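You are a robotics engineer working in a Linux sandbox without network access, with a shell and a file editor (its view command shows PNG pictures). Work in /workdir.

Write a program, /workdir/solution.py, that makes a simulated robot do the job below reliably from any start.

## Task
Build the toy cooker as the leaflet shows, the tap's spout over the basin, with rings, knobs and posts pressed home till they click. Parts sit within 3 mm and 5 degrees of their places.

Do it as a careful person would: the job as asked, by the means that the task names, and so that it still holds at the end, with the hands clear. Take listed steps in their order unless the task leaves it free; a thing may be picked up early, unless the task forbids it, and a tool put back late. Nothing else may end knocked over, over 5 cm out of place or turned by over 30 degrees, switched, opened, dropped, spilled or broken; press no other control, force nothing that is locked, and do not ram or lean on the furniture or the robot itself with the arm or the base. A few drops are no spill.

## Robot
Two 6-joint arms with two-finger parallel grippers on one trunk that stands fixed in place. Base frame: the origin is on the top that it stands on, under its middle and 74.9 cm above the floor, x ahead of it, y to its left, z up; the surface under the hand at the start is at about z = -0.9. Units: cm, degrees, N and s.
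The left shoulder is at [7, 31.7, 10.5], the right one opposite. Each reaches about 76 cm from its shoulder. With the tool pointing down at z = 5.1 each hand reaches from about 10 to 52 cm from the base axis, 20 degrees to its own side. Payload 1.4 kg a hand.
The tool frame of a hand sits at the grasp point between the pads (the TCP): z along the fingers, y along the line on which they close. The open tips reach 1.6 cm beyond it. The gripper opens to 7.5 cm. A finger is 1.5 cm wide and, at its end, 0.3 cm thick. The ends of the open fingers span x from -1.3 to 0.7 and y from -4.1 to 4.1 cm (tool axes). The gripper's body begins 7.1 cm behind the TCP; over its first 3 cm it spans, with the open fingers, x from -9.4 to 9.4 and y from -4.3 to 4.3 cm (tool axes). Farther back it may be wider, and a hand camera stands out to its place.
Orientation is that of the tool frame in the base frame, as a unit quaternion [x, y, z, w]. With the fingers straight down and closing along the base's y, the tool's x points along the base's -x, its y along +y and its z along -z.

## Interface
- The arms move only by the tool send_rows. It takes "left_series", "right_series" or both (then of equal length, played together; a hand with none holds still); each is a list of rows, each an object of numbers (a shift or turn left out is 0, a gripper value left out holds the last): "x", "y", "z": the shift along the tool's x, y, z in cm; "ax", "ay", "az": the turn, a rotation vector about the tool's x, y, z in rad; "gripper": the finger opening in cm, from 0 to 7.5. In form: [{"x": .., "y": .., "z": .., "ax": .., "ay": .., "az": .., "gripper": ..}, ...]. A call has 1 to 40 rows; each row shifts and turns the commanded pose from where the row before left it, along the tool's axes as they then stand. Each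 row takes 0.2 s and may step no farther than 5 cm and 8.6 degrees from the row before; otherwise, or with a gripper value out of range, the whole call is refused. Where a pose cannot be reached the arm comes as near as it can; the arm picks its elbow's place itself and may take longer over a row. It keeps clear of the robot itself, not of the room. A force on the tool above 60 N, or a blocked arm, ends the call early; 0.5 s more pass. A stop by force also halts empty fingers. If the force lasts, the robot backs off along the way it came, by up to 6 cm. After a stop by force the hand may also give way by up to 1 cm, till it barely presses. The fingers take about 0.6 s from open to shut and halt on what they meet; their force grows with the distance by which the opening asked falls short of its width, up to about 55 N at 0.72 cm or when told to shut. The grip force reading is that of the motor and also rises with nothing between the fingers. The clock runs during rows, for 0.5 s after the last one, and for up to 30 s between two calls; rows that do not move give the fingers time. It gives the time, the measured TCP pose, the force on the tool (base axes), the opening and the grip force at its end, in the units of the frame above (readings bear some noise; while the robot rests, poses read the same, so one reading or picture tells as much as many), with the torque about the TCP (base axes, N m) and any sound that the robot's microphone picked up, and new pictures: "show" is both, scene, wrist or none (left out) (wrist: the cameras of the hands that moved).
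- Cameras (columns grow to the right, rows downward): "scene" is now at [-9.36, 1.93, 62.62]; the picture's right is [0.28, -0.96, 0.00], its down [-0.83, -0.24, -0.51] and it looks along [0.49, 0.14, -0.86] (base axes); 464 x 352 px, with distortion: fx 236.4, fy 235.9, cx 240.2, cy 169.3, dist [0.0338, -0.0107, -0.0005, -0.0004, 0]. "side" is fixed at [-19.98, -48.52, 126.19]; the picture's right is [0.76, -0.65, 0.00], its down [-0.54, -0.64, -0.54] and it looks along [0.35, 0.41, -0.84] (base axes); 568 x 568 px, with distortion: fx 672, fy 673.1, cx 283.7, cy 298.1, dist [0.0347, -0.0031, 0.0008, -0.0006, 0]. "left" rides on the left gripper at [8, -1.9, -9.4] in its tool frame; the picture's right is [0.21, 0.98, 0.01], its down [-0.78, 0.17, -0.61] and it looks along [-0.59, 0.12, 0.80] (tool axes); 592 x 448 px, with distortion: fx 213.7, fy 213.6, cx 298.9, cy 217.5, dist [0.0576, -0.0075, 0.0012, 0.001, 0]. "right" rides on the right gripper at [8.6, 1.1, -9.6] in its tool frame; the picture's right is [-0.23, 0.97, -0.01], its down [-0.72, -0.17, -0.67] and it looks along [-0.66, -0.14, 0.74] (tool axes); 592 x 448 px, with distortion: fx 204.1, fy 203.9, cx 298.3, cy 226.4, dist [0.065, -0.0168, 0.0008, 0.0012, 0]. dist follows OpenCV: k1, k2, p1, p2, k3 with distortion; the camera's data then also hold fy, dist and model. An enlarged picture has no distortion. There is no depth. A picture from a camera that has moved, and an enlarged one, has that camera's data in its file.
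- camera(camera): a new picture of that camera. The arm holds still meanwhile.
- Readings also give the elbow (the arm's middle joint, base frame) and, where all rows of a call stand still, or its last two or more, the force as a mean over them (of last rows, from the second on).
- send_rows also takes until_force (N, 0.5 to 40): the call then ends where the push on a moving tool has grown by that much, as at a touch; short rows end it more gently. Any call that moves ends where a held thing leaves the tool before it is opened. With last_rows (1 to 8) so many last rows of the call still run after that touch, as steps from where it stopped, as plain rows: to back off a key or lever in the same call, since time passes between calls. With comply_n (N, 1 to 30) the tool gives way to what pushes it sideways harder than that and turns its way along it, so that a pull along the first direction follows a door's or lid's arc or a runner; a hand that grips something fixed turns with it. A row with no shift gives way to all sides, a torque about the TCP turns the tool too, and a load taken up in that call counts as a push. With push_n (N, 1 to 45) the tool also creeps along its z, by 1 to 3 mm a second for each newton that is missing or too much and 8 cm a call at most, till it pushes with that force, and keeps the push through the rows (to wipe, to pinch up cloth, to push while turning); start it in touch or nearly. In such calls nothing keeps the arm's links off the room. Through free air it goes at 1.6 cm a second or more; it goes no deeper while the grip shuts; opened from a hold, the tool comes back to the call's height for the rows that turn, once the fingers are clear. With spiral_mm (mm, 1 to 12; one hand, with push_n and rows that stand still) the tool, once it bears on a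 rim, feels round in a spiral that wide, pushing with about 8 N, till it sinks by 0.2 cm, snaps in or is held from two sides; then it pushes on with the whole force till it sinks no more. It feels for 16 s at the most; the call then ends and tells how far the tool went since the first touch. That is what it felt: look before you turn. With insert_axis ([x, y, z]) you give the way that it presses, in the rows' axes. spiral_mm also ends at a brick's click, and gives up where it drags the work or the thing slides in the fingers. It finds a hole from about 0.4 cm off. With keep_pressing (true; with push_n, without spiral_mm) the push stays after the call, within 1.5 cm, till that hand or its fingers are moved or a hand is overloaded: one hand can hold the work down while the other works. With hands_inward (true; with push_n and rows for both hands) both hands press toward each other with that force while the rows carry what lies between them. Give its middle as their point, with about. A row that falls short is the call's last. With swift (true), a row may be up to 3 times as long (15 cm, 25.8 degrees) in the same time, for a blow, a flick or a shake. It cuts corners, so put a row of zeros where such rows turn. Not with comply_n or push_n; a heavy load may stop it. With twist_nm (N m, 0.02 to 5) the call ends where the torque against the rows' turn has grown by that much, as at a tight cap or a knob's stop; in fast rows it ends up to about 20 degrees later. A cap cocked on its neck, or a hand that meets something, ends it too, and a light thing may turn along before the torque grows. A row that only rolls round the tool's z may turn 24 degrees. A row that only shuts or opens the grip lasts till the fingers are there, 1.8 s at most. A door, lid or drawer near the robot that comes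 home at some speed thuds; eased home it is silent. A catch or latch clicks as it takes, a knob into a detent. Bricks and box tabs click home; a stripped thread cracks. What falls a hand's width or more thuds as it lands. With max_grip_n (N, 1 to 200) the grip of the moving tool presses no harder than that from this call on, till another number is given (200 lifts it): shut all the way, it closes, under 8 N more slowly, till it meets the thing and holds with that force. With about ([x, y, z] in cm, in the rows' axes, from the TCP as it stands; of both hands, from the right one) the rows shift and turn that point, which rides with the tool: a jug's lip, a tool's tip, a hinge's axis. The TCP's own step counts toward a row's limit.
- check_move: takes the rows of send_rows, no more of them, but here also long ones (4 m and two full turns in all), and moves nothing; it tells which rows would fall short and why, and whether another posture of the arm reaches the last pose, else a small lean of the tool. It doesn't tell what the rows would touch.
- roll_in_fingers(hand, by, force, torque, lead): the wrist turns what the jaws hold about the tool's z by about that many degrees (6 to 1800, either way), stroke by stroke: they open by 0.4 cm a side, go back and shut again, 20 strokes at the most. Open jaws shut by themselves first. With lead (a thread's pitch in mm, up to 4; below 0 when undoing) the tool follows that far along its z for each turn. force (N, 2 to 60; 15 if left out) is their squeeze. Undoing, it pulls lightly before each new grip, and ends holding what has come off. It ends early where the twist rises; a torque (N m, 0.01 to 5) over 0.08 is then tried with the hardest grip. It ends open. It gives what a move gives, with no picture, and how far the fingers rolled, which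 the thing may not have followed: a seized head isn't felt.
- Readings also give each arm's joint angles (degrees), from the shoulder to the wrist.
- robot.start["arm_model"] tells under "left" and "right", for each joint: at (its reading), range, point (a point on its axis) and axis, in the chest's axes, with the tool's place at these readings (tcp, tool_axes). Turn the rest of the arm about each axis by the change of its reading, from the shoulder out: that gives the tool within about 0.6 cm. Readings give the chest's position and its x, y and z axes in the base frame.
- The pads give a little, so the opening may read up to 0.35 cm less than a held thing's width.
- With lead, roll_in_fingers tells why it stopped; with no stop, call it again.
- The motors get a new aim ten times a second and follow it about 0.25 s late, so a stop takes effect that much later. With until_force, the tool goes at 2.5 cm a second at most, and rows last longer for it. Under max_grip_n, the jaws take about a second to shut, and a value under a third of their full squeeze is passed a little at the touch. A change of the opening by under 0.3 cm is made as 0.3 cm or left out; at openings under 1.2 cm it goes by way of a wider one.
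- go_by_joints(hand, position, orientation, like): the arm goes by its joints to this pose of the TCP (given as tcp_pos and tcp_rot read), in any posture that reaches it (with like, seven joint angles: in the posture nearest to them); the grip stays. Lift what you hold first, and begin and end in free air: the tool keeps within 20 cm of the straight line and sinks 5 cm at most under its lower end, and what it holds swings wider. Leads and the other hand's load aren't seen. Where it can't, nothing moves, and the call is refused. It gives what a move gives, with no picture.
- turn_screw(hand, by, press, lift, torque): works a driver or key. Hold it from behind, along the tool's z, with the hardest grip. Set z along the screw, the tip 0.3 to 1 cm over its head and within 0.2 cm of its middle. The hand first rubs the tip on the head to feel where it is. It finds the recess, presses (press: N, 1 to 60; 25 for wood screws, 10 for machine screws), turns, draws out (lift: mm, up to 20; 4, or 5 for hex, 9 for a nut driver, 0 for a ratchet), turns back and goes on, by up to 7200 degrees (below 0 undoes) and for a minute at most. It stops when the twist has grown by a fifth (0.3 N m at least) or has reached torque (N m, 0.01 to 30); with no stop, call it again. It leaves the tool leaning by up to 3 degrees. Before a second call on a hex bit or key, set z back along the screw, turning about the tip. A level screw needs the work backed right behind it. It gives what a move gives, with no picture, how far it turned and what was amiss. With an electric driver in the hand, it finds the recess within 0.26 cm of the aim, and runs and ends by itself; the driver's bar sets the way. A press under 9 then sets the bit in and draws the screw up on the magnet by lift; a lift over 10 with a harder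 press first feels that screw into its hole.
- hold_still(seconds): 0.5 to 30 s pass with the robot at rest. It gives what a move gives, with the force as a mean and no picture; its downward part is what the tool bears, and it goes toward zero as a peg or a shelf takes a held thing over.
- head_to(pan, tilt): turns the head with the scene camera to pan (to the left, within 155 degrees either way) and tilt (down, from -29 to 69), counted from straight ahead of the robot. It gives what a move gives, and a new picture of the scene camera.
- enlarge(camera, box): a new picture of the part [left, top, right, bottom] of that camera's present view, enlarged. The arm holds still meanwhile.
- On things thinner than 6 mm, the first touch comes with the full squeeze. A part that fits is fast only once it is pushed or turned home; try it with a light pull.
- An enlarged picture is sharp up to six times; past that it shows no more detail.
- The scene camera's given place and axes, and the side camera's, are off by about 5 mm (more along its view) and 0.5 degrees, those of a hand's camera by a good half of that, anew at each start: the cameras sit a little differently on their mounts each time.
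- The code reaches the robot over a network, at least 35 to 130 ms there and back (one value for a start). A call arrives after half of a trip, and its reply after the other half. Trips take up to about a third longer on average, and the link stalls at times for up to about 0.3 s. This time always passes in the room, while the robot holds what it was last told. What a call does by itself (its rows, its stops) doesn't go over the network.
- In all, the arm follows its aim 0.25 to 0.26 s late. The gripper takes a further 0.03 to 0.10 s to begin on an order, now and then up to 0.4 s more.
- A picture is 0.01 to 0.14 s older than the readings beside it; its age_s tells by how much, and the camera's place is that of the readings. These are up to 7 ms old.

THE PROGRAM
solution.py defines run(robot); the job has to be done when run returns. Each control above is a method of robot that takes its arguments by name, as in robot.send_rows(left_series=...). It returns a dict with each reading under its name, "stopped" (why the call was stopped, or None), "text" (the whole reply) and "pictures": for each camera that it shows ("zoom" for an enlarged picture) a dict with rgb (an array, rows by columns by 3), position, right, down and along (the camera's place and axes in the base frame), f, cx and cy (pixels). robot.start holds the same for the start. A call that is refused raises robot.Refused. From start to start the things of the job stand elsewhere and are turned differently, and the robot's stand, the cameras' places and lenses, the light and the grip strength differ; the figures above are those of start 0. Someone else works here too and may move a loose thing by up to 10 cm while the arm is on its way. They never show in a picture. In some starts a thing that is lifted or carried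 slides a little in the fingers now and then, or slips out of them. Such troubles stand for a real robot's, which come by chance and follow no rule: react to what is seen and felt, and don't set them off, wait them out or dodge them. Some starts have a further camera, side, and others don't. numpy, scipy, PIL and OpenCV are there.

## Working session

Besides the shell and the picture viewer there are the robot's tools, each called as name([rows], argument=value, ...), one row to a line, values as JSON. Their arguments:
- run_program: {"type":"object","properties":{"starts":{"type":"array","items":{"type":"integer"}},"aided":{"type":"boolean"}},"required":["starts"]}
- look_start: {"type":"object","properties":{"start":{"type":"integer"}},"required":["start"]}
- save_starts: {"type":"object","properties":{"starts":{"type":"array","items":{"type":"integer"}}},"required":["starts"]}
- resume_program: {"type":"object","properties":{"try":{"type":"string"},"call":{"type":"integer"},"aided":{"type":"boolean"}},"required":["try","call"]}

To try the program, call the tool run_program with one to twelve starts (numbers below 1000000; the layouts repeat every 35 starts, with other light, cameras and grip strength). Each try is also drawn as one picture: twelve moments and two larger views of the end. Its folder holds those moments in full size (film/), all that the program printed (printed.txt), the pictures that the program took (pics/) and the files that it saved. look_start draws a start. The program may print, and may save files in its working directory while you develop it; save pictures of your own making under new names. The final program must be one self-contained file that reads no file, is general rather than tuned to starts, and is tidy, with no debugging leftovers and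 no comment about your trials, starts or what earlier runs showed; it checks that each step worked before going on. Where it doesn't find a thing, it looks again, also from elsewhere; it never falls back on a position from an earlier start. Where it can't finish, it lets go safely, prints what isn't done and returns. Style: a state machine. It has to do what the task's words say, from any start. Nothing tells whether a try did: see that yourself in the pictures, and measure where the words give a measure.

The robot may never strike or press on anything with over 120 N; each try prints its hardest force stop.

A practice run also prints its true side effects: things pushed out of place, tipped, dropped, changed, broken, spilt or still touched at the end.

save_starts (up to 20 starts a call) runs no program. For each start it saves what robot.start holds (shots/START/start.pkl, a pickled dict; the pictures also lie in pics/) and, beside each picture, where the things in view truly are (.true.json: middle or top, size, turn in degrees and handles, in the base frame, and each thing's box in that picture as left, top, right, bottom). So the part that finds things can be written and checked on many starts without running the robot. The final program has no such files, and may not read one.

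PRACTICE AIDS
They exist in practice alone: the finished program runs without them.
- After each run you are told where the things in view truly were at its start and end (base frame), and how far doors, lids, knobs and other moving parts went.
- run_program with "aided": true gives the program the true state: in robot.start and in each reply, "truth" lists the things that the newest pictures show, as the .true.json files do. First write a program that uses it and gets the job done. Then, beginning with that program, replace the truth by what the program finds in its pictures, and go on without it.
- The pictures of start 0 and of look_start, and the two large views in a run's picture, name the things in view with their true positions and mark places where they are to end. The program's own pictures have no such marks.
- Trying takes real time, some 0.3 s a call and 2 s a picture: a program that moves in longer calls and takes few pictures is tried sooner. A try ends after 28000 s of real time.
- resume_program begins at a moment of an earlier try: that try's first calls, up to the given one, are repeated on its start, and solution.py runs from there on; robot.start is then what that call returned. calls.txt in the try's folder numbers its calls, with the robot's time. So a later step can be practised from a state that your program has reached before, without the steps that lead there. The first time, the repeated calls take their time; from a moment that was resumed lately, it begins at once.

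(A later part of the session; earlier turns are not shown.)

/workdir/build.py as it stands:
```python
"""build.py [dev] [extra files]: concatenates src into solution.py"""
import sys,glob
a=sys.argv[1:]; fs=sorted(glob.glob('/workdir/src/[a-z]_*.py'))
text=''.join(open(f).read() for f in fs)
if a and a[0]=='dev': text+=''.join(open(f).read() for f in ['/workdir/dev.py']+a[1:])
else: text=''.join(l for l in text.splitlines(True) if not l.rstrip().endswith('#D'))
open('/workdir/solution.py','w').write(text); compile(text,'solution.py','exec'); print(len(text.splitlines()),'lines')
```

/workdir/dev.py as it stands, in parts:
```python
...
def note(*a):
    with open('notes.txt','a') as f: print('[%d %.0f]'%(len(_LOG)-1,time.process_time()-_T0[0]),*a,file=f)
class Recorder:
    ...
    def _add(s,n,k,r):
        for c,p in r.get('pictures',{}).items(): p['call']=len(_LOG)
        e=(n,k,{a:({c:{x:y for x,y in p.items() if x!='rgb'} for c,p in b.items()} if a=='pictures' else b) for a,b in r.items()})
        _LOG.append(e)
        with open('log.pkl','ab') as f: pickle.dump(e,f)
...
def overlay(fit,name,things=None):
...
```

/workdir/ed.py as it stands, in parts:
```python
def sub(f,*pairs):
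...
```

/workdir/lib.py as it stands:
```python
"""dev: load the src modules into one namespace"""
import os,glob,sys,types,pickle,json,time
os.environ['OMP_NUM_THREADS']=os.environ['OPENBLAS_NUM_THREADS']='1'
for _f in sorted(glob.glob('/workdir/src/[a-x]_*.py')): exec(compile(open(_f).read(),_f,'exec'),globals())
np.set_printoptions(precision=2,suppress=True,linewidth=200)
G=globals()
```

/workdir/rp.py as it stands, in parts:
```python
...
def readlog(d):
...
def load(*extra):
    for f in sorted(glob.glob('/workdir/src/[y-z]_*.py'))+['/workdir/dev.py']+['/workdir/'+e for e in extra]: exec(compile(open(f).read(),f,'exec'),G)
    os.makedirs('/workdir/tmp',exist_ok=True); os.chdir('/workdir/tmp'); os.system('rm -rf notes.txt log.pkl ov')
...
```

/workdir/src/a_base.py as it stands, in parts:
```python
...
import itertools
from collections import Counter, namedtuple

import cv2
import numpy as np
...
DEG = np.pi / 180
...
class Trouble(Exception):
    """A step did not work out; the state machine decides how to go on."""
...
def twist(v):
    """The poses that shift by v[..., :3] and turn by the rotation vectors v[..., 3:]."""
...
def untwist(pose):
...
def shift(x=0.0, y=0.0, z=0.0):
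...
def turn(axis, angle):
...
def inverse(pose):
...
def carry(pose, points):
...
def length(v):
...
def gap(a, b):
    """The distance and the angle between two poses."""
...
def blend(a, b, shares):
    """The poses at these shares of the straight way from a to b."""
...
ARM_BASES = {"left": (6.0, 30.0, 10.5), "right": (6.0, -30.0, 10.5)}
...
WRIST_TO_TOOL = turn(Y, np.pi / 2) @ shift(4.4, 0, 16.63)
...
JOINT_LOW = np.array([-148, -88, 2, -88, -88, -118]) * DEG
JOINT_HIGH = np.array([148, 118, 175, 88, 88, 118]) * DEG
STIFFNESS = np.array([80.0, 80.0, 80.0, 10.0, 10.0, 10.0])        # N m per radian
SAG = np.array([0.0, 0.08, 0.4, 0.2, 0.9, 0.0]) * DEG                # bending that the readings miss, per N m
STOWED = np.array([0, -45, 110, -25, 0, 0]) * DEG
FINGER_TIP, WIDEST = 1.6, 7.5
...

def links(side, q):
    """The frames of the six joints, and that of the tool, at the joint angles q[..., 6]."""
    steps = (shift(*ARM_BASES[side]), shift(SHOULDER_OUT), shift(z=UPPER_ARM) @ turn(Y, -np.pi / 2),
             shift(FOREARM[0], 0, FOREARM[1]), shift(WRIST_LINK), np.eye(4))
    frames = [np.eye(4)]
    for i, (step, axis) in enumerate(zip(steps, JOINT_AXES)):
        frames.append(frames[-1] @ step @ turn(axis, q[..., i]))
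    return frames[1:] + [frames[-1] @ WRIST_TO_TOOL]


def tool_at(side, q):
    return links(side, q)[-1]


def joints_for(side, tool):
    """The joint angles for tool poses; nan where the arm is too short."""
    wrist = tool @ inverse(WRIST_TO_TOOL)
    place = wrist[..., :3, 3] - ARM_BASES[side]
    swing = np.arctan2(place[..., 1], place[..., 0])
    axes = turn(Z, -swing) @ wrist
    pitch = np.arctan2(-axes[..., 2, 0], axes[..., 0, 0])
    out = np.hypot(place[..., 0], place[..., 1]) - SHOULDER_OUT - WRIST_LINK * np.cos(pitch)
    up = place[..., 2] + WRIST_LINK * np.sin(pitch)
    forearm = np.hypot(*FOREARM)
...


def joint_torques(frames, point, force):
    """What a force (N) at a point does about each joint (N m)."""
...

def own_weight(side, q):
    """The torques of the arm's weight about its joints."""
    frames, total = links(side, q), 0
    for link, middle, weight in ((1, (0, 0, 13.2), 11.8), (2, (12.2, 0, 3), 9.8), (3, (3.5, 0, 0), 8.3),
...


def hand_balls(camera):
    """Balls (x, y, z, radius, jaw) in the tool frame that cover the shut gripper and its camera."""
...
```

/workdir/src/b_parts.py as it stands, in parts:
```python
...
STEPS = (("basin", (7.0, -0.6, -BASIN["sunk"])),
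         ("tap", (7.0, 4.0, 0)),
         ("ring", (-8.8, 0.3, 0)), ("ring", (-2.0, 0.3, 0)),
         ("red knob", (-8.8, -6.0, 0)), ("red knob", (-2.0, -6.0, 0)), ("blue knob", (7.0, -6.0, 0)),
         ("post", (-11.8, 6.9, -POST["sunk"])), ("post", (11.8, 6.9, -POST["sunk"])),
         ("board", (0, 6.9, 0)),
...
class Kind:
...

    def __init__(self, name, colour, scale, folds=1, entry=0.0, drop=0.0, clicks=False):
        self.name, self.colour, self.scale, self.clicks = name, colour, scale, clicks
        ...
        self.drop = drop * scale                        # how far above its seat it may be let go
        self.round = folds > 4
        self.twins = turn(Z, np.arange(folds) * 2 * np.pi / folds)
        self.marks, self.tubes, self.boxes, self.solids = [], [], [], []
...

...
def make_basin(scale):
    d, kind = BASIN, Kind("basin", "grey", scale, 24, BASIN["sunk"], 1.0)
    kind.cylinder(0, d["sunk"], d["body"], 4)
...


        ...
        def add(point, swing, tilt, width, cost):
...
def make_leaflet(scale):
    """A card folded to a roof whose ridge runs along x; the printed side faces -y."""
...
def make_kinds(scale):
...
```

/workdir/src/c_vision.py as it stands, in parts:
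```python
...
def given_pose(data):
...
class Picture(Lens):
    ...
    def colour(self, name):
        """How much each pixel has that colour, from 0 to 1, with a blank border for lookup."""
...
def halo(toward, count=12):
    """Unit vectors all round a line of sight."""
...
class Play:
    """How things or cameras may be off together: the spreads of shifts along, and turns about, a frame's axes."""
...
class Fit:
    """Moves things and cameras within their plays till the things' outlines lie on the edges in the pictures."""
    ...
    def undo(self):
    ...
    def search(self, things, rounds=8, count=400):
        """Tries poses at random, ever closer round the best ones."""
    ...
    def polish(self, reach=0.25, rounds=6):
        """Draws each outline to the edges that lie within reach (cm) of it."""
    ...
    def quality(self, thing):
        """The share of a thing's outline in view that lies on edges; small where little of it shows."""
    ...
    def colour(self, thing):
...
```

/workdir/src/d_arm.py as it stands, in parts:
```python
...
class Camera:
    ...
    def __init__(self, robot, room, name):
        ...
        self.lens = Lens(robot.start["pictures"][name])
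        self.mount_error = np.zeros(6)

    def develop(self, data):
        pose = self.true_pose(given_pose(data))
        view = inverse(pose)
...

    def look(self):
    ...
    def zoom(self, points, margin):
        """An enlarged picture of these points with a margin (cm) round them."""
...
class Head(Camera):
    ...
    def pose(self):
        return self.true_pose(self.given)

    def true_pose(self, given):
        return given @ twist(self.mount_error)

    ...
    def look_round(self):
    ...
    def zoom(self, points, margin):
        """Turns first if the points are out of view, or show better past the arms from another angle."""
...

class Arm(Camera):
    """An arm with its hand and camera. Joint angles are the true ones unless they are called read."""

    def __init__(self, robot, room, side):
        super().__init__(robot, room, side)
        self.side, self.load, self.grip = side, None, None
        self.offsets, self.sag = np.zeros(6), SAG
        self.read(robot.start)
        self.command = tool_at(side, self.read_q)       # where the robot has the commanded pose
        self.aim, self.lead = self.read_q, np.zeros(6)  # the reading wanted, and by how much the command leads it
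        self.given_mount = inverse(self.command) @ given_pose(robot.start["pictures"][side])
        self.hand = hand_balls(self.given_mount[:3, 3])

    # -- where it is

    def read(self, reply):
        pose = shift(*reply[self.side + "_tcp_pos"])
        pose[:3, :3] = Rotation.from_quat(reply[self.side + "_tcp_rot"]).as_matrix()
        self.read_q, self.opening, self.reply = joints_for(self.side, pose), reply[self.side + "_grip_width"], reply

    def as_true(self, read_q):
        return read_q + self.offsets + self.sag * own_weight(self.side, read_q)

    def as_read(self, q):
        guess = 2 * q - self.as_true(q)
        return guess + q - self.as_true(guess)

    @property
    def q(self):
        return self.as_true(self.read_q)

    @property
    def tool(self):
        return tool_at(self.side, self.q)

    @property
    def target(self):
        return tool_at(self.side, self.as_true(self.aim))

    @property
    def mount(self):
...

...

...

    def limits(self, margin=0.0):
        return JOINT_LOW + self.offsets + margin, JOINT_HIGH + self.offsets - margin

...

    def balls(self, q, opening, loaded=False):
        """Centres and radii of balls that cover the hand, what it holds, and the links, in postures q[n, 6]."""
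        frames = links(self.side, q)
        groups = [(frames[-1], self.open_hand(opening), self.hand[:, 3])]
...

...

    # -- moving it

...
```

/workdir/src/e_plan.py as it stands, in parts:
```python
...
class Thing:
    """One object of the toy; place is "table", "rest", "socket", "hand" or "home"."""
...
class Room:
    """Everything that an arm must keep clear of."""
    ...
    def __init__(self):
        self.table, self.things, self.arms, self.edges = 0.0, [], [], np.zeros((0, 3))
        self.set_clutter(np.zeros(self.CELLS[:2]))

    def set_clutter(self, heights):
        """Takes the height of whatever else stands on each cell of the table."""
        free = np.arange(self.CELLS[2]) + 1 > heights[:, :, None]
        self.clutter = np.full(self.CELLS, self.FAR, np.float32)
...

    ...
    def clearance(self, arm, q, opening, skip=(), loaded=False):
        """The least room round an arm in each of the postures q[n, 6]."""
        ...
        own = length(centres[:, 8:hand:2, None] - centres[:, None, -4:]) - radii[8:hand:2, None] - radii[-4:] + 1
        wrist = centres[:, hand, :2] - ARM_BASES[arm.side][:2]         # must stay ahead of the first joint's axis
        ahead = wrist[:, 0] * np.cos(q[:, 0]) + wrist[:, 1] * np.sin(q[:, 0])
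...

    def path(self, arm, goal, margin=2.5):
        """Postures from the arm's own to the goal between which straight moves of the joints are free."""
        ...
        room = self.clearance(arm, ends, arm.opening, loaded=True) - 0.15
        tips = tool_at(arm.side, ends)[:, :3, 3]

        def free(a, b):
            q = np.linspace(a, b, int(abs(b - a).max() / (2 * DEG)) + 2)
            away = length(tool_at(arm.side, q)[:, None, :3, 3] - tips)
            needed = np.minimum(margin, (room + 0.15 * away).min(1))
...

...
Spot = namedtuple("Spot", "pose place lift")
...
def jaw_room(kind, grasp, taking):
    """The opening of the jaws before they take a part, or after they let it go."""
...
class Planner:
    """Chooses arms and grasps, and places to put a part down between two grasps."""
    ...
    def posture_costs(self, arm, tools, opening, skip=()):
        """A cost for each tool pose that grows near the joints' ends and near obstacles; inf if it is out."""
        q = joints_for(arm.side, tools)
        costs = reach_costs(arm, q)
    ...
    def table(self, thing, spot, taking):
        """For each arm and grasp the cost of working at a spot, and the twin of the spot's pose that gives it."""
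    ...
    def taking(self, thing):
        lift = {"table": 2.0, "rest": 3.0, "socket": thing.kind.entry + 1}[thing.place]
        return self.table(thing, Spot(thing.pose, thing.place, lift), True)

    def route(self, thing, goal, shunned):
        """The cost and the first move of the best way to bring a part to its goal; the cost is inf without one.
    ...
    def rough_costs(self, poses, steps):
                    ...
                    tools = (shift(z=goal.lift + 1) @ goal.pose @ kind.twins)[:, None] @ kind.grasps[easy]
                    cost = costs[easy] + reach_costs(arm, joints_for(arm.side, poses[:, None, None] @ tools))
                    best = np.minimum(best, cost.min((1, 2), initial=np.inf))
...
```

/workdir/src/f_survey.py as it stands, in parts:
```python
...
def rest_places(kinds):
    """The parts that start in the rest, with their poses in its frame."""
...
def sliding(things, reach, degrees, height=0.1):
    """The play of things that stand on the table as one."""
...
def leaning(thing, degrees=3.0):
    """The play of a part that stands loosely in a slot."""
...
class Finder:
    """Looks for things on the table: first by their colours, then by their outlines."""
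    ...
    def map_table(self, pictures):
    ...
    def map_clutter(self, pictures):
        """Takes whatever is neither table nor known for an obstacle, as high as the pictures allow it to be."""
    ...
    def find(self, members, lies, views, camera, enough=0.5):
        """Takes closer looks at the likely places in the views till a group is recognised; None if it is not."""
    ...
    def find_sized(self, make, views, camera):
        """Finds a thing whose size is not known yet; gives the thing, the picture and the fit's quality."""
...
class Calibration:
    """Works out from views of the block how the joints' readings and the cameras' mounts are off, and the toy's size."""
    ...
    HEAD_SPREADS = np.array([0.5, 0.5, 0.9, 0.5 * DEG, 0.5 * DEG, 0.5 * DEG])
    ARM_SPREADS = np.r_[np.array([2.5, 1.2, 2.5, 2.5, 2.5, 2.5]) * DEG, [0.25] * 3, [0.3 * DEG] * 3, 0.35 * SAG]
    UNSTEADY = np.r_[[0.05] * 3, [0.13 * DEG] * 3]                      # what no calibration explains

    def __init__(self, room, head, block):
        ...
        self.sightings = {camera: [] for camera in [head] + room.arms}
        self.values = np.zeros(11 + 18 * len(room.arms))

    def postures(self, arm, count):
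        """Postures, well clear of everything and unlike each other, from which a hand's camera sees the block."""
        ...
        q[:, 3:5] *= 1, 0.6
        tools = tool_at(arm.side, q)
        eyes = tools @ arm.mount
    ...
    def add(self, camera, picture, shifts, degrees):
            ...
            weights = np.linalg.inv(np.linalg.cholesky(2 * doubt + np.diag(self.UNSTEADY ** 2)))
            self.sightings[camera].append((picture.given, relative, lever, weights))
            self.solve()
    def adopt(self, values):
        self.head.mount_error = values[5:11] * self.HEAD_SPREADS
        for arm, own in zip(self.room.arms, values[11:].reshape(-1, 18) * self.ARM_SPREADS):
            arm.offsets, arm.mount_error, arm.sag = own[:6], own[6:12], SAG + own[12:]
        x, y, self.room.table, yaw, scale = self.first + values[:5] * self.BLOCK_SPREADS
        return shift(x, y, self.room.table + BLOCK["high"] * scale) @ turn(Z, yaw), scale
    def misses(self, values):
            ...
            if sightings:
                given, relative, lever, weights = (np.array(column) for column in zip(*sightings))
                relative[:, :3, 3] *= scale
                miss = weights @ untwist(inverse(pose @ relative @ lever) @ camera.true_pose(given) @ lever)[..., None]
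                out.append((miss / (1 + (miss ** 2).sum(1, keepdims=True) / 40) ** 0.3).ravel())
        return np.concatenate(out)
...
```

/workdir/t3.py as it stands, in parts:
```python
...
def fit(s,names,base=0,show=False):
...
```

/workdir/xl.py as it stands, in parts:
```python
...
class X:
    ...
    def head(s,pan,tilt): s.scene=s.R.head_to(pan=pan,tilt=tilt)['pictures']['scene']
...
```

```bash
cd /workdir && python3 -c "
import pickle
for s in (5,28,12,1):
    m=pickle.load(open(f'shots/{s}/start.pkl','rb'))['arm_model']; print(str(m['left'])[:230 if s==5 else 0], [m[h]['point'][0] if 'point' in m[h] else list(m[h]) for h in ('left','right')])"; cat > t4.py <<'E'
from t3 import *
for s in (28,12): fit(s,['off','sag','dir'],2,True)
r,D=fit(5,['off','sag','dir'],2); i=np.argsort(-abs(r[:,0]))[:5]; print(i,r[i],np.median(abs(r),0))
E
python3 t4.py
```

```text
{'at': [0.4, 25.82, 0.0, 76.47, 78.95, 89.79, 0.44], 'range': [[-148.0, 173.0], [-88.0, 118.0], [0.0, 0.0], [2.0, 175.0], [-88.0, 88.0], [2.0, 178.0], [-118.0, 118.0]], 'point': [[6.0, 30.0, -4.09], [8.0, 29.98, 0.0], [8.0, 29.98, [[6.0, 30.0, -4.09], [6.0, -30.0, -4.09]]
 [[6.0, 30.0, -4.09], [6.0, -30.0, -4.09]]
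 [[6.0, 30.0, -4.09], [6.0, -30.0, -4.09]]
 [[6.0, 30.0, -4.09], [6.0, -30.0, -4.09]]
28 ['off', 'sag', 'dir'] 2 chi 98 [0.04 0.04 0.03 0.09 0.07 0.08] err [ 0.54 -0.14  0.47 -0.42  0.04]
   mount [-0.06 -0.11 -0.21 -0.34 -0.06 -0.05] [ 0.15 -0.34 -0.26 -0.04 -0.27 -0.27]
   base [-0.25 -0.09  0.01 -0.49 -1.4  -0.2 ] [ 0.37  0.19 -0.06  0.06 -0.82 -0.03]
   off [-0.82  0.6  -0.09 -2.68  1.9  -0.5 ] [-0.11  0.1   0.03  0.04 -1.3   0.76]
   sag [0.   0.05 0.08 0.26 0.92 0.  ] [0.   0.04 0.06 0.25 0.75 0.  ]
   dir [-0.1  -0.01 -0.01 -0.01 -0.01 -0.02] [-0.14 -0.02 -0.01 -0.01 -0.04 -0.05]
12 ['off', 'sag', 'dir'] 2 chi 28 [0.02 0.02 0.03 0.06 0.06 0.06] err [-1.3  -0.12  0.82 -0.14  0.04]
   mount [ 0.07 -0.27  0.07 -0.08  0.04 -0.06] [ 0.1  -0.17  0.14  0.19  0.27  0.18]
   base [ 0.11  0.51 -0.33 -0.18 -1.86  0.16] [-0.   -0.37  0.25 -0.37 -1.56  0.02]
   off [ 0.63  0.69 -0.14  4.18 -2.65 -3.63] [ 0.09  0.83  0.97  2.19  1.44 -0.53]
   sag [0.   0.03 0.04 0.36 1.06 0.  ] [ 0.    0.03 -0.03  0.32  0.34  0.  ]
   dir [-0.04 -0.   -0.01  0.05  0.07 -0.02] [-0.06  0.01  0.    0.01 -0.07 -0.02]
5 ['off', 'sag', 'dir'] 2 chi 164 [0.08 0.05 0.03 0.12 0.17 0.1 ] err [-1.16  0.29  0.49 -0.32 -0.02]
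[45 41 18 20 34] [[ 0.5  -0.34 -0.12 -0.79 -1.07 -0.47]
 [ 0.35 -0.02 -0.08 -0.02 -0.46  0.2 ]
 [ 0.19 -0.09 -0.05 -0.22 -0.35  0.1 ]
 [ 0.19  0.05 -0.02  0.07 -0.32 -0.2 ]
 [ 0.15 -0.1   0.07 -0.22 -0.28  0.2 ]] [0.02 0.02 0.02 0.04 0.05 0.05]
```

```bash
cd /workdir && python3 - <<'E'
from ed import *
import re
sub('a','def links(side, q):','def links(base, q):','steps = (shift(*ARM_BASES[side]), shift','steps = (base, shift','def tool_at(side, q):\n    return links(side, q)','def tool_at(base, q):\n    return links(base, q)',
'def joints_for(side, tool):','def joints_for(base, tool):','wrist = tool @ inverse(WRIST_TO_TOOL)\n    place = wrist[..., :3, 3] - ARM_BASES[side]','wrist = inverse(base) @ tool @ inverse(WRIST_TO_TOOL)\n    place = wrist[..., :3, 3]',
'def own_weight(side, q):','def own_weight(q):','frames, total = links(side, q), 0','frames, total = links(np.eye(4), q), 0',
'SAG = np.array([0.0, 0.08, 0.4, 0.2, 0.9, 0.0]) * DEG                # bending that the readings miss, per N m\n',
'SAG = np.array([0.0, 0.04, 0.08, 0.3, 0.9, 0.0]) * DEG            # bending that the readings miss, per N m\nBACKLASH = np.array([0.1, 0.0, 0.0, 0.0, 0.02, 0.04]) * DEG\n')
sub('e','tool_at(arm.side, ends)','tool_at(arm.base, ends)','tool_at(arm.side, q)','tool_at(arm.base, q)','joints_for(arm.side, tools)','joints_for(arm.base, tools)','joints_for(arm.side, poses','joints_for(arm.base, poses','ARM_BASES[arm.side][:2]         #','arm.base[:2, 3]                 #')
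sub('f','tools = tool_at(arm.side, q)','tools = tool_at(arm.base, q)',
'    ARM_SPREADS = np.r_[np.array([2.5, 1.2, 2.5, 2.5, 2.5, 2.5]) * DEG, [0.25] * 3, [0.3 * DEG] * 3, 0.35 * SAG]\n',
'''    ARM_SPREADS = np.array([np.array([1.2, 1.0, 1.5, 2.8, 2.5, 2.8]) * DEG,             # the joints' zeros
                            [0.25, 0.25, 0.25, 0.3 * DEG, 0.3 * DEG, 0.3 * DEG],        # the camera's mount
                            [0.4, 0.4, 0.3, 0.7 * DEG, 1.3 * DEG, 0],                   # the arm's foot
                            0.3 * SAG + 0.03 * DEG, 0.5 * BACKLASH])
''','np.zeros(11 + 18 * len(room.arms))','np.zeros(11 + self.ARM_SPREADS.size * len(room.arms))',
'''values[11:].reshape(-1, 18) * self.ARM_SPREADS):
            arm.offsets, arm.mount_error, arm.sag = own[:6], own[6:12], SAG + own[12:]
''','''values[11:].reshape(-1, 5, 6) * self.ARM_SPREADS):
            arm.offsets, arm.mount_error, arm.base = own[0], own[1], arm.given_base @ twist(own[2])
            arm.sag, arm.backlash = SAG + own[3], abs(BACKLASH + own[4])
''','append((picture.given, relative,','append((picture.given, camera.slack, relative,','given, relative, lever, weights = (','given, slack, relative, lever, weights = (',
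'''                miss = weights @ untwist(inverse(pose @ relative @ lever) @ camera.true_pose(given) @ lever)[..., None]
''','''                miss = untwist(inverse(pose @ relative @ lever) @ camera.true_pose(given, slack) @ lever)
                miss = weights @ miss[..., None]
''')
p='/workdir/src/d_arm.py'; s=open(p).read()
s=s[:s.index('class Arm(Camera)')]+'''class Arm(Camera):
    """An arm with its hand and camera. Poses and joint angles are the true ones unless they are called read or given."""

    def __init__(self, robot, room, side):
        super().__init__(robot, room, side)
        self.side, self.load, self.grip = side, None, None
        self.base = self.given_base = shift(*ARM_BASES[side])
        self.offsets, self.sag, self.backlash, self.read_q = np.zeros(6), SAG, BACKLASH, np.zeros(6)
        self.read(robot.start)
        self.command = self.read_q                      # the posture of the commanded pose
        self.aim, self.lead = self.q, np.zeros(6)       # the posture wanted, and by how much the command leads it
        self.given_mount = inverse(tool_at(self.base, self.read_q)) @ given_pose(robot.start["pictures"][side])
        self.hand, self.clicks = hand_balls(self.given_mount[:3, 3]), 0

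    # -- where it is

    def read(self, reply):
        pose = shift(*reply[self.side + "_tcp_pos"])
        pose[:3, :3] = Rotation.from_quat(reply[self.side + "_tcp_rot"]).as_matrix()
        read_q = joints_for(self.given_base, pose)
        self.slack = np.clip(self.slack - (read_q - self.read_q) / (self.backlash + 1e-6), -1, 1)
        self.read_q, self.opening, self.reply = read_q, reply[self.side + "_grip_width"], reply

    def as_true(self, read_q, slack=0):
        return read_q + self.offsets + self.sag * own_weight(read_q) + self.backlash * slack

    def as_read(self, q):
        guess = 2 * q - self.as_true(q)
        return guess + q - self.as_true(guess)

    @property
    def q(self):
        return self.as_true(self.read_q, self.slack)

    @property
    def tool(self):
        return tool_at(self.base, self.q)

    @property
    def target(self):
        return tool_at(self.base, self.aim)

    @property
    def mount(self):
        return self.given_mount @ twist(self.mount_error)

    @property
    def pose(self):
        return self.tool @ self.mount

    def true_pose(self, given, slack):
        read_q = joints_for(self.given_base, given @ inverse(self.given_mount))
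        return tool_at(self.base, self.as_true(read_q, slack)) @ self.mount

'''+s[s.index('    def limits('):s.index('    # -- moving it')].replace('links(self.side, q)','links(self.base, q)')+'''    def way_up(self, tool, height):
        """Postures that lift the fingertips straight up from a pose; the hand tips where the wrist needs it."""
        way, tilt, (low, high) = [joints_for(self.base, tool)], 0.0, self.limits(1.5 * DEG)
        hinge = shift(*(tool @ shift(z=FINGER_TIP))[:3, 3]) @ turn(Z, way[0][0])
        for z in np.arange(0.5, height + 0.01, 0.5):
            tilts = tilt + np.array([0, 0.5, -0.5, 1, -1, 1.5, -1.5, 2, -2, 3, -3, 5, -5, 8, -8]) * DEG
            q = np.nan_to_num(joints_for(self.base, shift(z=z) @ hinge @ turn(Y, tilts) @ inverse(hinge) @ tool))
            good = np.flatnonzero(((q > low) & (q < high)).all(1) & (q[:, 2] > 25 * DEG))
            if len(good) == 0:
                break
            tilt = tilts[good[0]]
            way.append(q[good[0]])
        return np.array(way)

    # -- moving it

    def call(self, rows, **options):
        self.read(self.robot.send_rows(**{self.side + "_series": rows}, **options))
        self.clicks += "click" in self.reply["text"].lower()
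        if self.load:
            self.load.pose = self.tool @ self.grip

    def send(self, commands):
        """Takes the commanded pose through these read postures, one a row."""
        commands = np.vstack([self.command, commands])
        poses = tool_at(self.given_base, commands)
        self.call([dict(zip(("x", "y", "z", "ax", "ay", "az"), map(float, step)))
                   for step in untwist(inverse(poses[:-1]) @ poses[1:])])
        self.command = commands[-1]
        if self.reply["stopped"]:
            self.command = commands[length(commands - self.read_q).argmin()]
            self.aim, self.lead = self.as_true(self.command), np.zeros(6)
            raise Trouble(f"the {self.side} arm was stopped: {self.reply['stopped']}")

    def follow(self, way, pace, lead=None):
        """Moves the aim along a line of postures, easing in and out, by at most that pace (cm a row)."""
        if not np.isfinite(way).all():
            raise Trouble(f"out of the {self.side} arm's reach")
        leads = np.linspace(self.lead, self.lead if lead is None else lead, len(way) + 1)[1:]
        line = np.vstack([self.command, np.clip(self.as_read(way) + leads, JOINT_LOW, JOINT_HIGH)])
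        poses = tool_at(self.given_base, line)
        distances, angles = gap(poses[:-1], poses[1:])
        gone = np.r_[0, np.cumsum(np.max([distances, 34 * angles, 28 * abs(np.diff(line, axis=0)).max(1)], 0) + 1e-6)]
        calls = int(gone[-1] / pace / 36) + 1
        count = int(gone[-1] / pace / calls) + 4
        speeds = np.minimum(np.minimum(np.arange(count), np.arange(count)[::-1]) + 1, 4)
        for call in range(calls):
            along = gone[-1] * (call + np.cumsum(speeds) / speeds.sum()) / calls
            self.send(np.transpose([np.interp(along, gone, joint) for joint in line.T]))
        self.aim, self.lead = way[-1], leads[-1]

    def swing(self, q):
        """Goes straight by the joints."""
        self.follow(np.linspace(self.aim, q, 60)[1:], 2.6 if self.load else 4.0, np.zeros(6))

    def travel(self, q, margin=2.5):
        """Goes to a posture by a way that keeps clear of everything."""
        if abs(q - self.aim).max() > 0.5 * DEG:
            for via in self.room.path(self, q, margin):
                self.swing(via)

    def approach(self, tool, height=3.0):
        """Travels to a pose, coming down on it from above."""
        way = self.way_up(tool, height)
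        room = self.room.clearance(self, way, self.opening, loaded=True)
        way = way[:(np.minimum(room, 2.5) + 0.01 * np.arange(len(way))).argmax() + 1]
        self.travel(way[-1])
        self.settle(0.3, 1)
        self.follow(way[::-1], 1.0)
        self.settle(0.2, 1)

    def rise(self, height):
        self.follow(self.way_up(self.target, height), 1.5)

    def slide(self, tool, pace=1.0):
        """Takes the tool straight to a pose."""
        self.follow(joints_for(self.base, blend(self.target, tool, np.linspace(0, 1, 13)[1:])), pace)

    def lean(self, lead, pace=1.0):
        """Changes by how much the command leads the aim."""
        self.follow(np.tile(self.aim, (12, 1)), pace, lead)

    def settle(self, within=0.05, tries=3):
        """Makes up for what the soft joints lag behind."""
        for _ in range(tries):
            distance, angle = gap(self.tool, self.target)
            if distance + 3 * angle > within:
                self.lean(np.clip(self.lead + self.aim - self.q, -4 * DEG, 4 * DEG))

    def lead_for(self, force, point):
        """The lead with which the soft joints exert a force (N) at a point."""
        return joint_torques(links(self.base, self.q), point, force) / STIFFNESS

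    def relax(self):
        """Takes the place where the tool has got to as its aim, so that it pushes no more."""
        self.follow(np.linspace(self.aim, self.q, 12), 1.5, np.zeros(6))

    def set_jaws(self, opening, force=200):
        self.call([{"gripper": float(np.clip(opening, 0, WIDEST))}, {"x": 0.0}], max_grip_n=force)

    def resync(self):
        """Makes sure, in free air, that the robot has the commanded pose where this program thinks it is."""
        pose = tool_at(self.given_base, self.command)
        self.read(self.robot.go_by_joints(hand=self.side, position=pose[:3, 3].tolist(),
                                          orientation=Rotation.from_matrix(pose[:3, :3]).as_quat().tolist(),
                                          like=list(self.reply[self.side + "_joint angles"])))
'''
s=s.replace("        self.mount_error = np.zeros(6)\n","        self.mount_error = np.zeros(6)\n        self.slack = np.zeros(6)                        # where each joint lies in its backlash, from -1 to 1\n")
s=s.replace("self.true_pose(given_pose(data))","self.true_pose(given_pose(data), self.slack)").replace("return self.true_pose(self.given)","return self.true_pose(self.given, self.slack)").replace("    def true_pose(self, given):\n","    def true_pose(self, given, _slack):\n")
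open(p,'w').write(s)
E
cat > t1.py <<'E'
from rp import *
# lag of the reading behind the command after free moves
for s in (5,28):
  L=readlog(f'runs/011_start{s}')
  for h in ARM_BASES:
    B=shift(*ARM_BASES[h]); rd=lambda r:joints_for(B,shift(*r[h+'_tcp_pos'])@twist(np.r_[0,0,0,Rotation.from_quat(r[h+'_tcp_rot']).as_rotvec()])); C=None; D=[]
    for n,k,r in L:
        if n=='go_by_joints' and k['hand']==h: C=shift(*k['position'])@twist(np.r_[0,0,0,Rotation.from_quat(k['orientation']).as_rotvec()])
        elif C is not None and h+'_series' in k:
            q0=joints_for(B,C)
            for row in k[h+'_series']: C=C@twist([row.get(a,0) for a in('x','y','z','ax','ay','az')])
            q=joints_for(B,C); D.append((rd(r)-q,own_weight(q),np.sign(q-q0)))
    D=np.array(D); out=[]
    for j in range(6):
        A=np.c_[np.ones(len(D)),D[:,1,j],D[:,2,j]]; c=np.linalg.lstsq(A,D[:,0,j]/DEG,rcond=1e-6)[0]; out.append('%s %.2f'%(c,np.std(D[:,0,j]/DEG-A@c)))
    print(s,h,*out)
print(L[30][2]['text'][:50]); print(open('runs/011_start28/calls.txt').read()[:300],len(L))
E
python3 t1.py; tail -9 runs/011_start5/notes.txt | cut -c1-80 | tail -8;  tail -8 runs/011_start28/notes.txt
```

```text
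5 left [ 0.08  0.   -0.16] 0.23 [ 0.45 -0.05 -0.15] 0.22 [-0.37  0.02 -0.16] 0.29 [ 0.13  0.04 -0.09] 0.22 [-0.08  0.49 -0.15] 0.20 [ 0.03  0.   -0.19] 0.25
5 right [-0.    0.   -0.12] 0.21 [ 0.08 -0.02 -0.1 ] 0.16 [-1.2   0.18 -0.15] 0.27 [ 0.04  0.26 -0.08] 0.25 [-0.01  0.28 -0.22] 0.17 [-0.01  0.   -0.25] 0.24
28 left [-0.21  0.   -0.15] 0.23 [-0.29  0.05 -0.24] 0.22 [-0.4   0.08 -0.23] 0.25 [-0.07  0.12 -0.11] 0.25 [ 0.16  0.49 -0.2 ] 0.21 [-0.11  0.   -0.2 ] 0.23
28 right [ 0.06  0.   -0.23] 0.19 [-0.06  0.03 -0.21] 0.21 [-0.16  0.02 -0.09] 0.30 [-0.03 -0.07 -0.14] 0.27 [ 0.02  0.15 -0.26] 0.21 [-0.06 -0.   -0.33] 0.20
time: 70.3
left_tcp_pos: [25.72, 8.02, 17.2]
left_
1 2.8 s send_rows
2 5.5 s send_rows
3 10.0 s send_rows
4 10.8 s go_by_joints
5 14.0 s send_rows
6 16.6 s send_rows
7 21.1 s send_rows
8 21.9 s go_by_joints
9 23.6 s head_to
10 25.9 s head_to
11 27.5 s head_to
12 28.0 s enlarge
13 28.9 s enlarge
14 29.1 s enlarge
15 29.3 s enlarge
16 29.5 s enlarge
1 214
[195 52] plank [ 47.72 -38.98   1.3 ]
[199 53] basin [62.32 58.43  1.75]
[200 53] ring [ 28.23 -33.95   1.25]
[201 53] ring [43.87 -6.35  1.25]
[202 54] red knob [ 23.01 -23.63   1.52]
[203 54] red knob [ 23.04 -40.9    1.54]
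[204 54] blue knob [37.89 -7.93  1.52]
[208 57] tap [39.12 10.84  1.38]
[202 54] plank [ 57.44 -35.07   0.44]
[203 54] basin [ 52.94 -23.35   1.05]
[204 54] ring [ 26.69 -51.65   0.44]
[205 55] ring [ 19.98 -38.11   0.44]
[206 55] red knob [ 42.51 -19.13   0.75]
[208 55] red knob [ 40.17 -37.08   0.74]
[209 56] blue knob [ 33.41 -21.57   0.76]
[213 60] tap [24.58 21.98  0.58]
```

```bash
cd /workdir && cat > src/g_hands.py <<'E'


# ---------------------------------------------------------------- handling the parts

class Handling:
    """The skills of the hands, each of which measures before it acts and checks what it did."""

    def __init__(self, room, head):
        self.room, self.head = room, head

    def block_plays(self, frame, reach=0.25):
        built = self.room.at("home", "socket")
        return [Play([self.room.block] + built, frame, 0.1, 0.15), sliding([self.room.block] + built, reach, 3 * reach, 0)]

    # -- taking a part

    def locate(self, arm, thing):
        """Measures, from close by, a part that is to be taken."""
        room = self.room
        pictures = [arm.zoom(carry(thing.pose, thing.kind.corners), 2.0)]
        if thing.place == "table":
            things, plays = [thing], [sliding([thing], 0.45, 20 / thing.kind.radius, 0.15)]
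        elif thing.place == "rest":
            things = room.named("rest") + room.at("rest")
            plays = [sliding(things, 0.4, 1.0, 0.15)] + [leaning(other, 1.5) for other in room.at("rest")]
            pictures.append(arm.look())
        else:
            things, plays = [room.block, thing], self.block_plays(arm.tool) + [leaning(thing, 1.0)]
            pictures.append(arm.look())
        fit = Fit(pictures, things, plays, room.things).search(things, 7).search([thing], 5).polish()
        note("locate", thing.kind.name, "q %.2f c %.2f" % (fit.quality(thing), fit.colour(thing)), change(fit, thing)); overlay(fit, "%03d_locate" % pictures[0].call)  #D
        if fit.quality(thing) < 0.3 or fit.colour(thing) < 0.1:
            fit.undo()
            raise Trouble(f"the {thing.kind.name} is not where it was")

    def take(self, thing, move):
        arm, kind = move.arm, thing.kind
        hold = inverse(thing.pose) @ move.source @ kind.grasps[move.grasp]
        arm.set_jaws(jaw_room(kind, move.grasp, True))
        arm.approach(thing.pose @ hold @ shift(z=-4))
        for back in (2.0, 0.0):
            self.locate(arm, thing)
            arm.slide(thing.pose @ hold @ shift(z=-back))
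            arm.settle(0.1, 2)
        note("at grasp", untwist(inverse(thing.pose @ hold) @ arm.tool) / np.repeat((1, DEG), 3))  #D
        arm.set_jaws(0, kind.squeeze)
        note("width", arm.opening, kind.widths[move.grasp], untwist(inverse(thing.pose @ hold) @ arm.tool) / np.repeat((1, DEG), 3))  #D
        if not -0.45 < arm.opening - kind.widths[move.grasp] < 0.35 or arm.opening < 0.15:
            arm.set_jaws(jaw_room(kind, move.grasp, True))
            raise Trouble(f"the fingers did not get hold of the {kind.name}")
        miss = untwist(inverse(arm.tool) @ thing.pose @ hold) * (1, 0, 1, 0, 1, 0)      # the pads square the part up
        lift = self.room.lift_for(thing)
        arm.load, arm.grip, thing.place = thing, twist(miss) @ inverse(hold), "hand"
        arm.slide(shift(z=lift) @ arm.target, 0.6)
        arm.rise(2)

    def let_go(self, arm, place):
        thing = arm.load
        arm.set_jaws(arm.opening + 1.2)
        arm.load, thing.place = None, place
        arm.slide(arm.target @ shift(z=-4))

    # -- putting it down

    def measure(self, arm, thing, seat, first=False):
        """Measures the block, and a part in the hand or on the block, in the same pictures."""
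        room, kind = self.room, thing.kind
        near = np.vstack([carry(pose, kind.corners) for pose in (thing.pose, seat)])
        pictures = [arm.look(), arm.zoom(near[near[:, 2] < near[:, 2].min() + 11], 1.2)]
        guides = [t for t in room.at("home") if t.kind.name == "post" and kind.name in ("board", "plank")]
        plays = self.block_plays(arm.tool) + [leaning(post, 0.4) for post in guides]
        if thing.place == "hand":
            plays.append(Play([thing], arm.tool, (0.15, 0.06, 0.15), (0.8, 2.5, 0.8)))
        else:
            plays.append(Play([thing], thing.pose @ shift(z=kind.entry / 2), (0.1, 0.1, 0.3), 1.5))
        if guides:
            pictures.append(self.head.zoom(near, 2))
            plays.append(Play(pictures[-1:], room.block.pose, 0.25, 0.3))
        fit = Fit(pictures, [room.block, thing] + guides, plays, room.things)
        fit.search([room.block], 6).search([thing], 6).polish(0.15)
        note("measure q %.2f %.2f n %d %d" % (fit.quality(room.block), fit.quality(thing), len(fit.matches[room.block]), len(fit.matches[thing])), "blk", change(fit, room.block), "part", change(fit, thing)); overlay(fit, "%03d_measure" % pictures[0].call)  #D
        if fit.quality(room.block) < 0.4:
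            fit.undo()
            raise Trouble("the block is not where it was")
        if thing.place == "hand":
            arm.grip = inverse(arm.tool) @ thing.pose
        return fit.quality(thing)

    def put_down(self, arm, pose):
        thing = arm.load
        arm.approach(shift(z=2) @ pose @ inverse(arm.grip))
        arm.slide(shift(z=0.3) @ pose @ inverse(arm.grip))
        arm.settle(0.1, 1)
        arm.slide(shift(z=-0.2) @ pose @ inverse(arm.grip), 0.3)
        self.let_go(arm, "table")
        thing.pose = pose

    def enter(self, arm, seat):
        """Lowers the part onto its seat; tells whether it went in."""
        thing, entry = arm.load, arm.load.kind.entry
        arm.slide(shift(z=entry + 0.3) @ seat @ inverse(arm.grip), 0.4)
        arm.settle(0.04, 3)
        for depth in (-0.1, 0.1, 0.4, 0.8, 1.3):
            lead = arm.lead
            if depth < 0.5:
                lead = lead + joints_for(arm.base, shift(z=arm.tool[2, 3] - arm.target[2, 3]) @ arm.target) - arm.q
            arm.follow(joints_for(arm.base, shift(z=entry - depth) @ seat @ inverse(arm.grip))[None], 0.3, lead)
            note("  enter", depth, untwist(inverse(shift(z=entry) @ seat) @ thing.pose) / np.repeat((1, DEG), 3), arm.reply[arm.side + "_contact_force"])  #D
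            if thing.pose[2, 3] < seat[2, 3] + entry - 0.45:
                return True
        return False

    def push_home(self, arm, seat):
        """Pushes the part down, harder and harder if it has to click; tells whether it got there."""
        thing, clicks = arm.load, arm.clicks
        arm.slide(shift(z=seat[2, 3] + thing.kind.drop - thing.pose[2, 3]) @ arm.tool, 0.4)
        lead = arm.lead
        for force in (4, 10, 18, 27, 36, 45) if thing.kind.clicks else (2, 5):
            note("  push", force, untwist(inverse(seat) @ thing.pose) / np.repeat((1, DEG), 3), arm.reply[arm.side + "_contact_force"], arm.clicks)  #D
            if arm.clicks > clicks or not thing.kind.clicks and thing.pose[2, 3] < seat[2, 3] + thing.kind.drop + 0.15:
                break
            arm.lean(lead + arm.lead_for((0, 0, -force), thing.pose[:3, 3]), 0.6)
        note("  pushed", untwist(inverse(seat) @ thing.pose) / np.repeat((1, DEG), 3), arm.reply[arm.side + "_contact_force"], arm.clicks)  #D
        arm.relax()

    def insert(self, arm, spot):
        room, thing, kind = self.room, arm.load, arm.load.kind
        on_block = inverse(room.block.pose) @ spot.pose
        arm.approach(shift(z=spot.lift + 1) @ spot.pose @ inverse(arm.grip))
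        self.measure(arm, thing, spot.pose)
        for aside in [(0, 0)] * 2 + list(0.13 * halo(np.array([0, 0, 1.0]), 5)[:, :2]):
            arm.slide(shift(z=spot.lift) @ room.block.pose @ on_block @ inverse(arm.grip), 0.6)
            arm.settle(0.06, 2)
            self.measure(arm, thing, room.block.pose @ on_block)
            seat = room.block.pose @ on_block
            if self.enter(arm, shift(*aside) @ seat):
                self.push_home(arm, seat)
                self.let_go(arm, spot.place)
                thing.pose = seat
                self.measure(arm, thing, seat)
                note("SEATED", kind.name, untwist(inverse(room.block.pose @ on_block) @ thing.pose) / np.repeat((1, DEG), 3))  #D
                return
        raise Trouble(f"the {kind.name} does not go in")
E
cat > src/z_job.py <<'E'


# ---------------------------------------------------------------- the job

State = Enum("State", "PARK ORIENT CALIBRATE SURVEY ARRANGE CHOOSE TAKE PLACE RECOVER FINISH GIVE_UP DONE")


class Job:
    """The state machine: each state is a method that does its work and returns the next state."""

    def __init__(self, robot):
        self.robot, self.room = robot, Room()
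        self.room.arms = [Arm(robot, self.room, side) for side in ARM_BASES]
        self.head = Head(robot, self.room)
        self.finder, self.planner = Finder(self.room), Planner(self.room)
        self.handling = Handling(self.room, self.head)
        self.kinds, self.steps, self.thing, self.move = {}, list(STEPS), None, None
        self.state = State.PARK

    def run(self):
        while self.state is not State.DONE:
            snapshot(self)  #D
            try:
                self.state = getattr(self, self.state.name.lower())()
            except (Trouble, self.robot.Refused) as trouble:
                note("TROUBLE", trouble)  #D
                self.state = State.DONE

    def stow(self, but=None):
        for arm in self.room.arms:
            if arm is not but and abs(arm.aim - STOWED).max() > 8 * DEG:
                arm.rise(3)
                arm.travel(STOWED)

    def park(self):
        """Lifts both hands clear of whatever they start next to, and folds the arms out of the head's view."""
        for arm in self.room.arms:
            arm.rise(12)
            arm.swing(np.r_[arm.aim[0], STOWED[1:3], arm.aim[3:]])
            arm.swing(STOWED)
            arm.resync()
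        return State.ORIENT

    def orient(self):
        """Finds the table and the large things, well enough to move about."""
        room, views = self.room, self.head.look_round()
        self.finder.map_table(views)
        room.things = []
        for make in (make_block, make_leaflet):
            room.things.append(self.finder.find_sized(make, views, self.head)[0])
        kinds = make_kinds(room.block.kind.scale)
        room.things += self.finder.find([(kinds["rest"], np.eye(4))] + rest_places(kinds), kinds["rest"].lies, views, self.head) or []
        self.finder.map_clutter(views)
        return State.CALIBRATE

    def calibrate(self):
        room, block = self.room, self.room.block
        calibration = Calibration(room, self.head, block)
        calibration.add(self.head, self.head.zoom(carry(block.pose, block.kind.corners), 2), 0.3, 0.3)
        for arm in room.arms:
            for q in calibration.postures(arm, 10):
                arm.travel(q, 5)
                seen = len(calibration.sightings[arm])
                picture = arm.look() if seen < 2 else arm.zoom(carry(block.pose, block.kind.corners), 2.5)
                calibration.add(arm, picture, 0.4 + 1.6 / (seen + 1), 0.8 + 2.7 / (seen + 1))
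            arm.travel(STOWED, 5)
        for arm in room.arms: note(arm.side, arm.offsets / DEG, arm.mount_error[:3], untwist(inverse(arm.given_base) @ arm.base) / np.repeat((1, DEG), 3), arm.backlash / DEG)  #D
        note("chi", (calibration.misses(calibration.values)[len(calibration.values):].reshape(-1, 6) ** 2).sum(1).round(0), "L", block.kind.scale * 27, room.table)  #D
        self.kinds = make_kinds(block.kind.scale)
        room.things = [block]
        return State.SURVEY

    def survey(self):
        room, kinds = self.room, self.kinds
        self.stow()
        views = self.head.look_round()
        self.finder.map_table(views)
        room.things.append(self.finder.find_sized(make_leaflet, views, self.head)[0])
        room.things += self.finder.find([(kinds["rest"], np.eye(4))] + rest_places(kinds), kinds["rest"].lies, views, self.head) or []
        for name in ("plank", "ring", "ring", "red knob", "red knob", "blue knob", "basin", "tap"):
            kind = kinds[name]
            found = self.finder.find([(kind, np.eye(4))], kind.lies if name == "tap" else kind.lies[:1], views, self.head) or []
            note(name, [t.middle for t in found])  #D
            room.things += found
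        self.finder.map_clutter(views)
        return State.CHOOSE

    def choose(self):
        if not self.steps:
            self.stow()
            return State.DONE
        name, place = self.steps[0]
        goal = seat(self.kinds[name], self.room.block.pose, place)
        ways = [(*self.planner.route(thing, goal, {}), thing) for thing in self.room.named(name) if thing.place != "home"]
        cost, self.move, self.thing = min(ways, key=lambda way: way[0], default=(np.inf, None, None))
        if not np.isfinite(cost):
            note("NO WAY", name)
            self.steps.pop(0)
            return State.CHOOSE
        note("CHOSE", name, "%.1f" % cost, self.move.arm.side, self.move.grasp, self.move.target.place, "tilt %.0f" % np.degrees(np.arccos(-self.thing.kind.grasps[self.move.grasp][2, 2])))  #D
        return State.TAKE

    def take(self):
        self.stow(but=self.move.arm)
        self.handling.take(self.thing, self.move)
        return State.PLACE

    def place(self):
        arm, spot = self.move.arm, self.move.target
        if spot.place == "table":
            self.handling.put_down(arm, spot.pose)
        else:
            self.handling.insert(arm, spot)
        if spot.place == "home":
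            self.steps.pop(0)
        self.stow()
        return State.CHOOSE


def run(robot):
    Job(robot).run()
E
cat >> dev.py <<'E'
def change(fit,t):
    a=fit.start[t]@shift(*t.kind.middle); b=t.pose@shift(*t.kind.middle)
    return np.r_[(b-a)[:3,3],untwist(b@inverse(a))[3:]/DEG]
class _P(pickle.Pickler):
    def persistent_id(s,o):
        if isinstance(o,type) and globals().get(o.__name__) is o and o.__module__==Thing.__module__: return ('cls',o.__name__)
        t=type(o).__name__
        if t=='Recorder': return ('robot',)
        if t=='Kind': return ('kind',o.name,float(o.scale))
        if t=='State': return ('state',o.name)
        if t=='Picture': return ('none',)
def snapshot(job):
    os.makedirs('st',exist_ok=True); note('==',job.state.name)
    with open('st/%04d_%s.pkl'%(len(_LOG)-1+_BASE[0],job.state.name),'wb') as f:
        c=job.room.clutter; job.room.clutter=None; _P(f).dump(job); job.room.clutter=c
    if globals().get('STOP') and STOP(job): raise SystemExit
def restore(f,robot):
    cache={}
    class U(pickle.Unpickler):
        def persistent_load(s,p):
            if p[0]=='cls': return globals()[p[1]]
            if p[0]=='robot': return robot
            if p[0]=='state': return State[p[1]]
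            if p[0]=='kind':
                if p[1]=='leaflet': return make_leaflet(p[2])
                if p[2] not in cache: cache[p[2]]=make_kinds(p[2])
                return cache[p[2]][p[1]]
    job=U(open(f,'rb')).load(); job.room.set_clutter(job.room.heights); return job
_BASE=[0]
def run(robot):
    robot=Recorder(robot)
    try:
        if globals().get('RESUME'):
            _BASE[0]=int(os.path.basename(RESUME)[:4]); job=restore(RESUME,robot)
            if globals().get('PATCH'): PATCH(job)
        else: job=Job(robot)
        globals()['JOB']=job; job.run()
    except SystemExit: pass
    except Exception: note(traceback.format_exc()); print('CRASH')
E
python3 - <<'E'
from ed import *
sub('dev.py',"%(len(_LOG)-1,time","%(len(_LOG)-1+_BASE[0],time","p['call']=len(_LOG)","p['call']=len(_LOG)+_BASE[0]")
sub('a',"from collections import Counter, namedtuple\n","from collections import Counter, namedtuple\nfrom enum import Enum\n")
sub('b',"entry=0.0, drop=0.0, clicks=False):","entry=0.0, drop=0.0, clicks=False, squeeze=200):","        self.round = folds > 4\n","        self.squeeze = squeeze                          # the hardest grip that it gets, in N\n        self.round = folds > 4\n",'BASIN["sunk"], 1.0)','BASIN["sunk"], 1.0, squeeze=20)')
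sub('e',"self.table, self.things, self.arms, self.edges = 0.0,","self.table, self.things, self.arms, self.edges = -0.4,",'''    def set_clutter(self, heights):
        """Takes the height of whatever else stands on each cell of the table."""
''','''    def named(self, name):
        return [thing for thing in self.things if thing.kind.name == name]

    def at(self, *places):
        return [thing for thing in self.things if thing.place in places]

    @property
    def block(self):
        return self.named("block")[0]

    @staticmethod
    def lift_for(thing):
        """How far a part has to go straight up to come free."""
        return {"table": 2.0, "rest": 3.0, "socket": thing.kind.entry + 1}[thing.place]

    def set_clutter(self, heights):
        """Takes the height of whatever else stands on each cell of the table."""
        self.heights = heights  #D
''','''        lift = {"table": 2.0, "rest": 3.0, "socket": thing.kind.entry + 1}[thing.place]
        return self.table(thing, Spot(thing.pose, thing.place, lift), True)''','''        return self.table(thing, Spot(thing.pose, thing.place, self.room.lift_for(thing)), True)''')
sub('rp.py',"for f in sorted(glob.glob('/workdir/src/[y-z]_*.py'))","G['__name__']='sol'\n    for f in sorted(glob.glob('/workdir/src/[a-z]_*.py'))") if 0 else None
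E
python3 build.py dev
```

```text
1907 lines
```

run_program(starts=[12], aided=true)

```text
start 12: the program ran to its end; ended at 443 s after 232 calls; force stops 0; side effects: tc tap is still touched; picture: runs/012_start12/film.png
truly, at the start (base frame, cm): toy cooker block middle [30.3, -4.2, 2.9], turned 79.0 degrees; toy sink basin middle [32.6, -30.8, 0.4], turned -171.0 degrees; toy tap middle [16.6, 24.1, 0.0], turned 119.0 degrees; tiled back board middle [41.8, 27.1, 4.8], turned 93.0 degrees; red toy plank middle [39.9, -46.5, -0.1], turned 73.0 degrees; toy hob ring middle [23.5, -35.3, -0.1], turned -13.0 degrees; toy hob ring middle [15.4, -53.0, -0.1], turned -151.0 degrees; red toy knob middle [21.3, -43.2, 0.1], turned -25.0 degrees; red toy knob middle [17.1, -22.5, 0.1], turned -119.0 degrees; blue toy knob middle [44.6, -11.2, 0.1], turned -42.0 degrees; grooved post middle [36.3, 35.2, 6.8], turned 93.0 degrees; grooved post middle [37.3, 18.5, 6.8], turned 93.0 degrees; parts rest middle [39.0, 27.0, 0.2], turned -87.0 degrees; leaflet middle [62.4, -16.5, 12.0], turned -99.0 degrees; pencil case middle [53.3, -66.2, 2.4], turned -115.0 degrees; ball of twine middle [77.9, 39.2, 2.6], turned -56.0 degrees
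truly, at the end (base frame, cm): toy cooker block middle [30.3, -4.2, 2.9], turned 79.0 degrees; toy sink basin middle [32.2, 2.4, 5.1], turned -121.0 degrees; toy tap middle [27.4, 1.7, 8.7], turned -10.0 degrees; tiled back board middle [43.6, 28.1, 4.8], turned 91.0 degrees; red toy plank middle [39.9, -46.5, -0.1], turned 73.0 degrees; toy hob ring middle [23.5, -35.3, -0.1], turned -13.0 degrees; toy hob ring middle [15.4, -53.0, -0.1], turned -151.0 degrees; red toy knob middle [21.3, -43.2, 0.1], turned -25.0 degrees; red toy knob middle [17.1, -22.5, 0.1], turned -119.0 degrees; blue toy knob middle [44.6, -11.2, 0.1], turned -42.0 degrees; grooved post middle [38.5, 36.6, 6.8], turned 91.0 degrees; grooved post middle [38.7, 19.9, 6.8], turned 91.0 degrees; parts rest middle [41.7, 28.2, 0.2], turned -89.0 degrees; leaflet middle [62.4, -16.5, 12.0], turned -99.0 degrees
```

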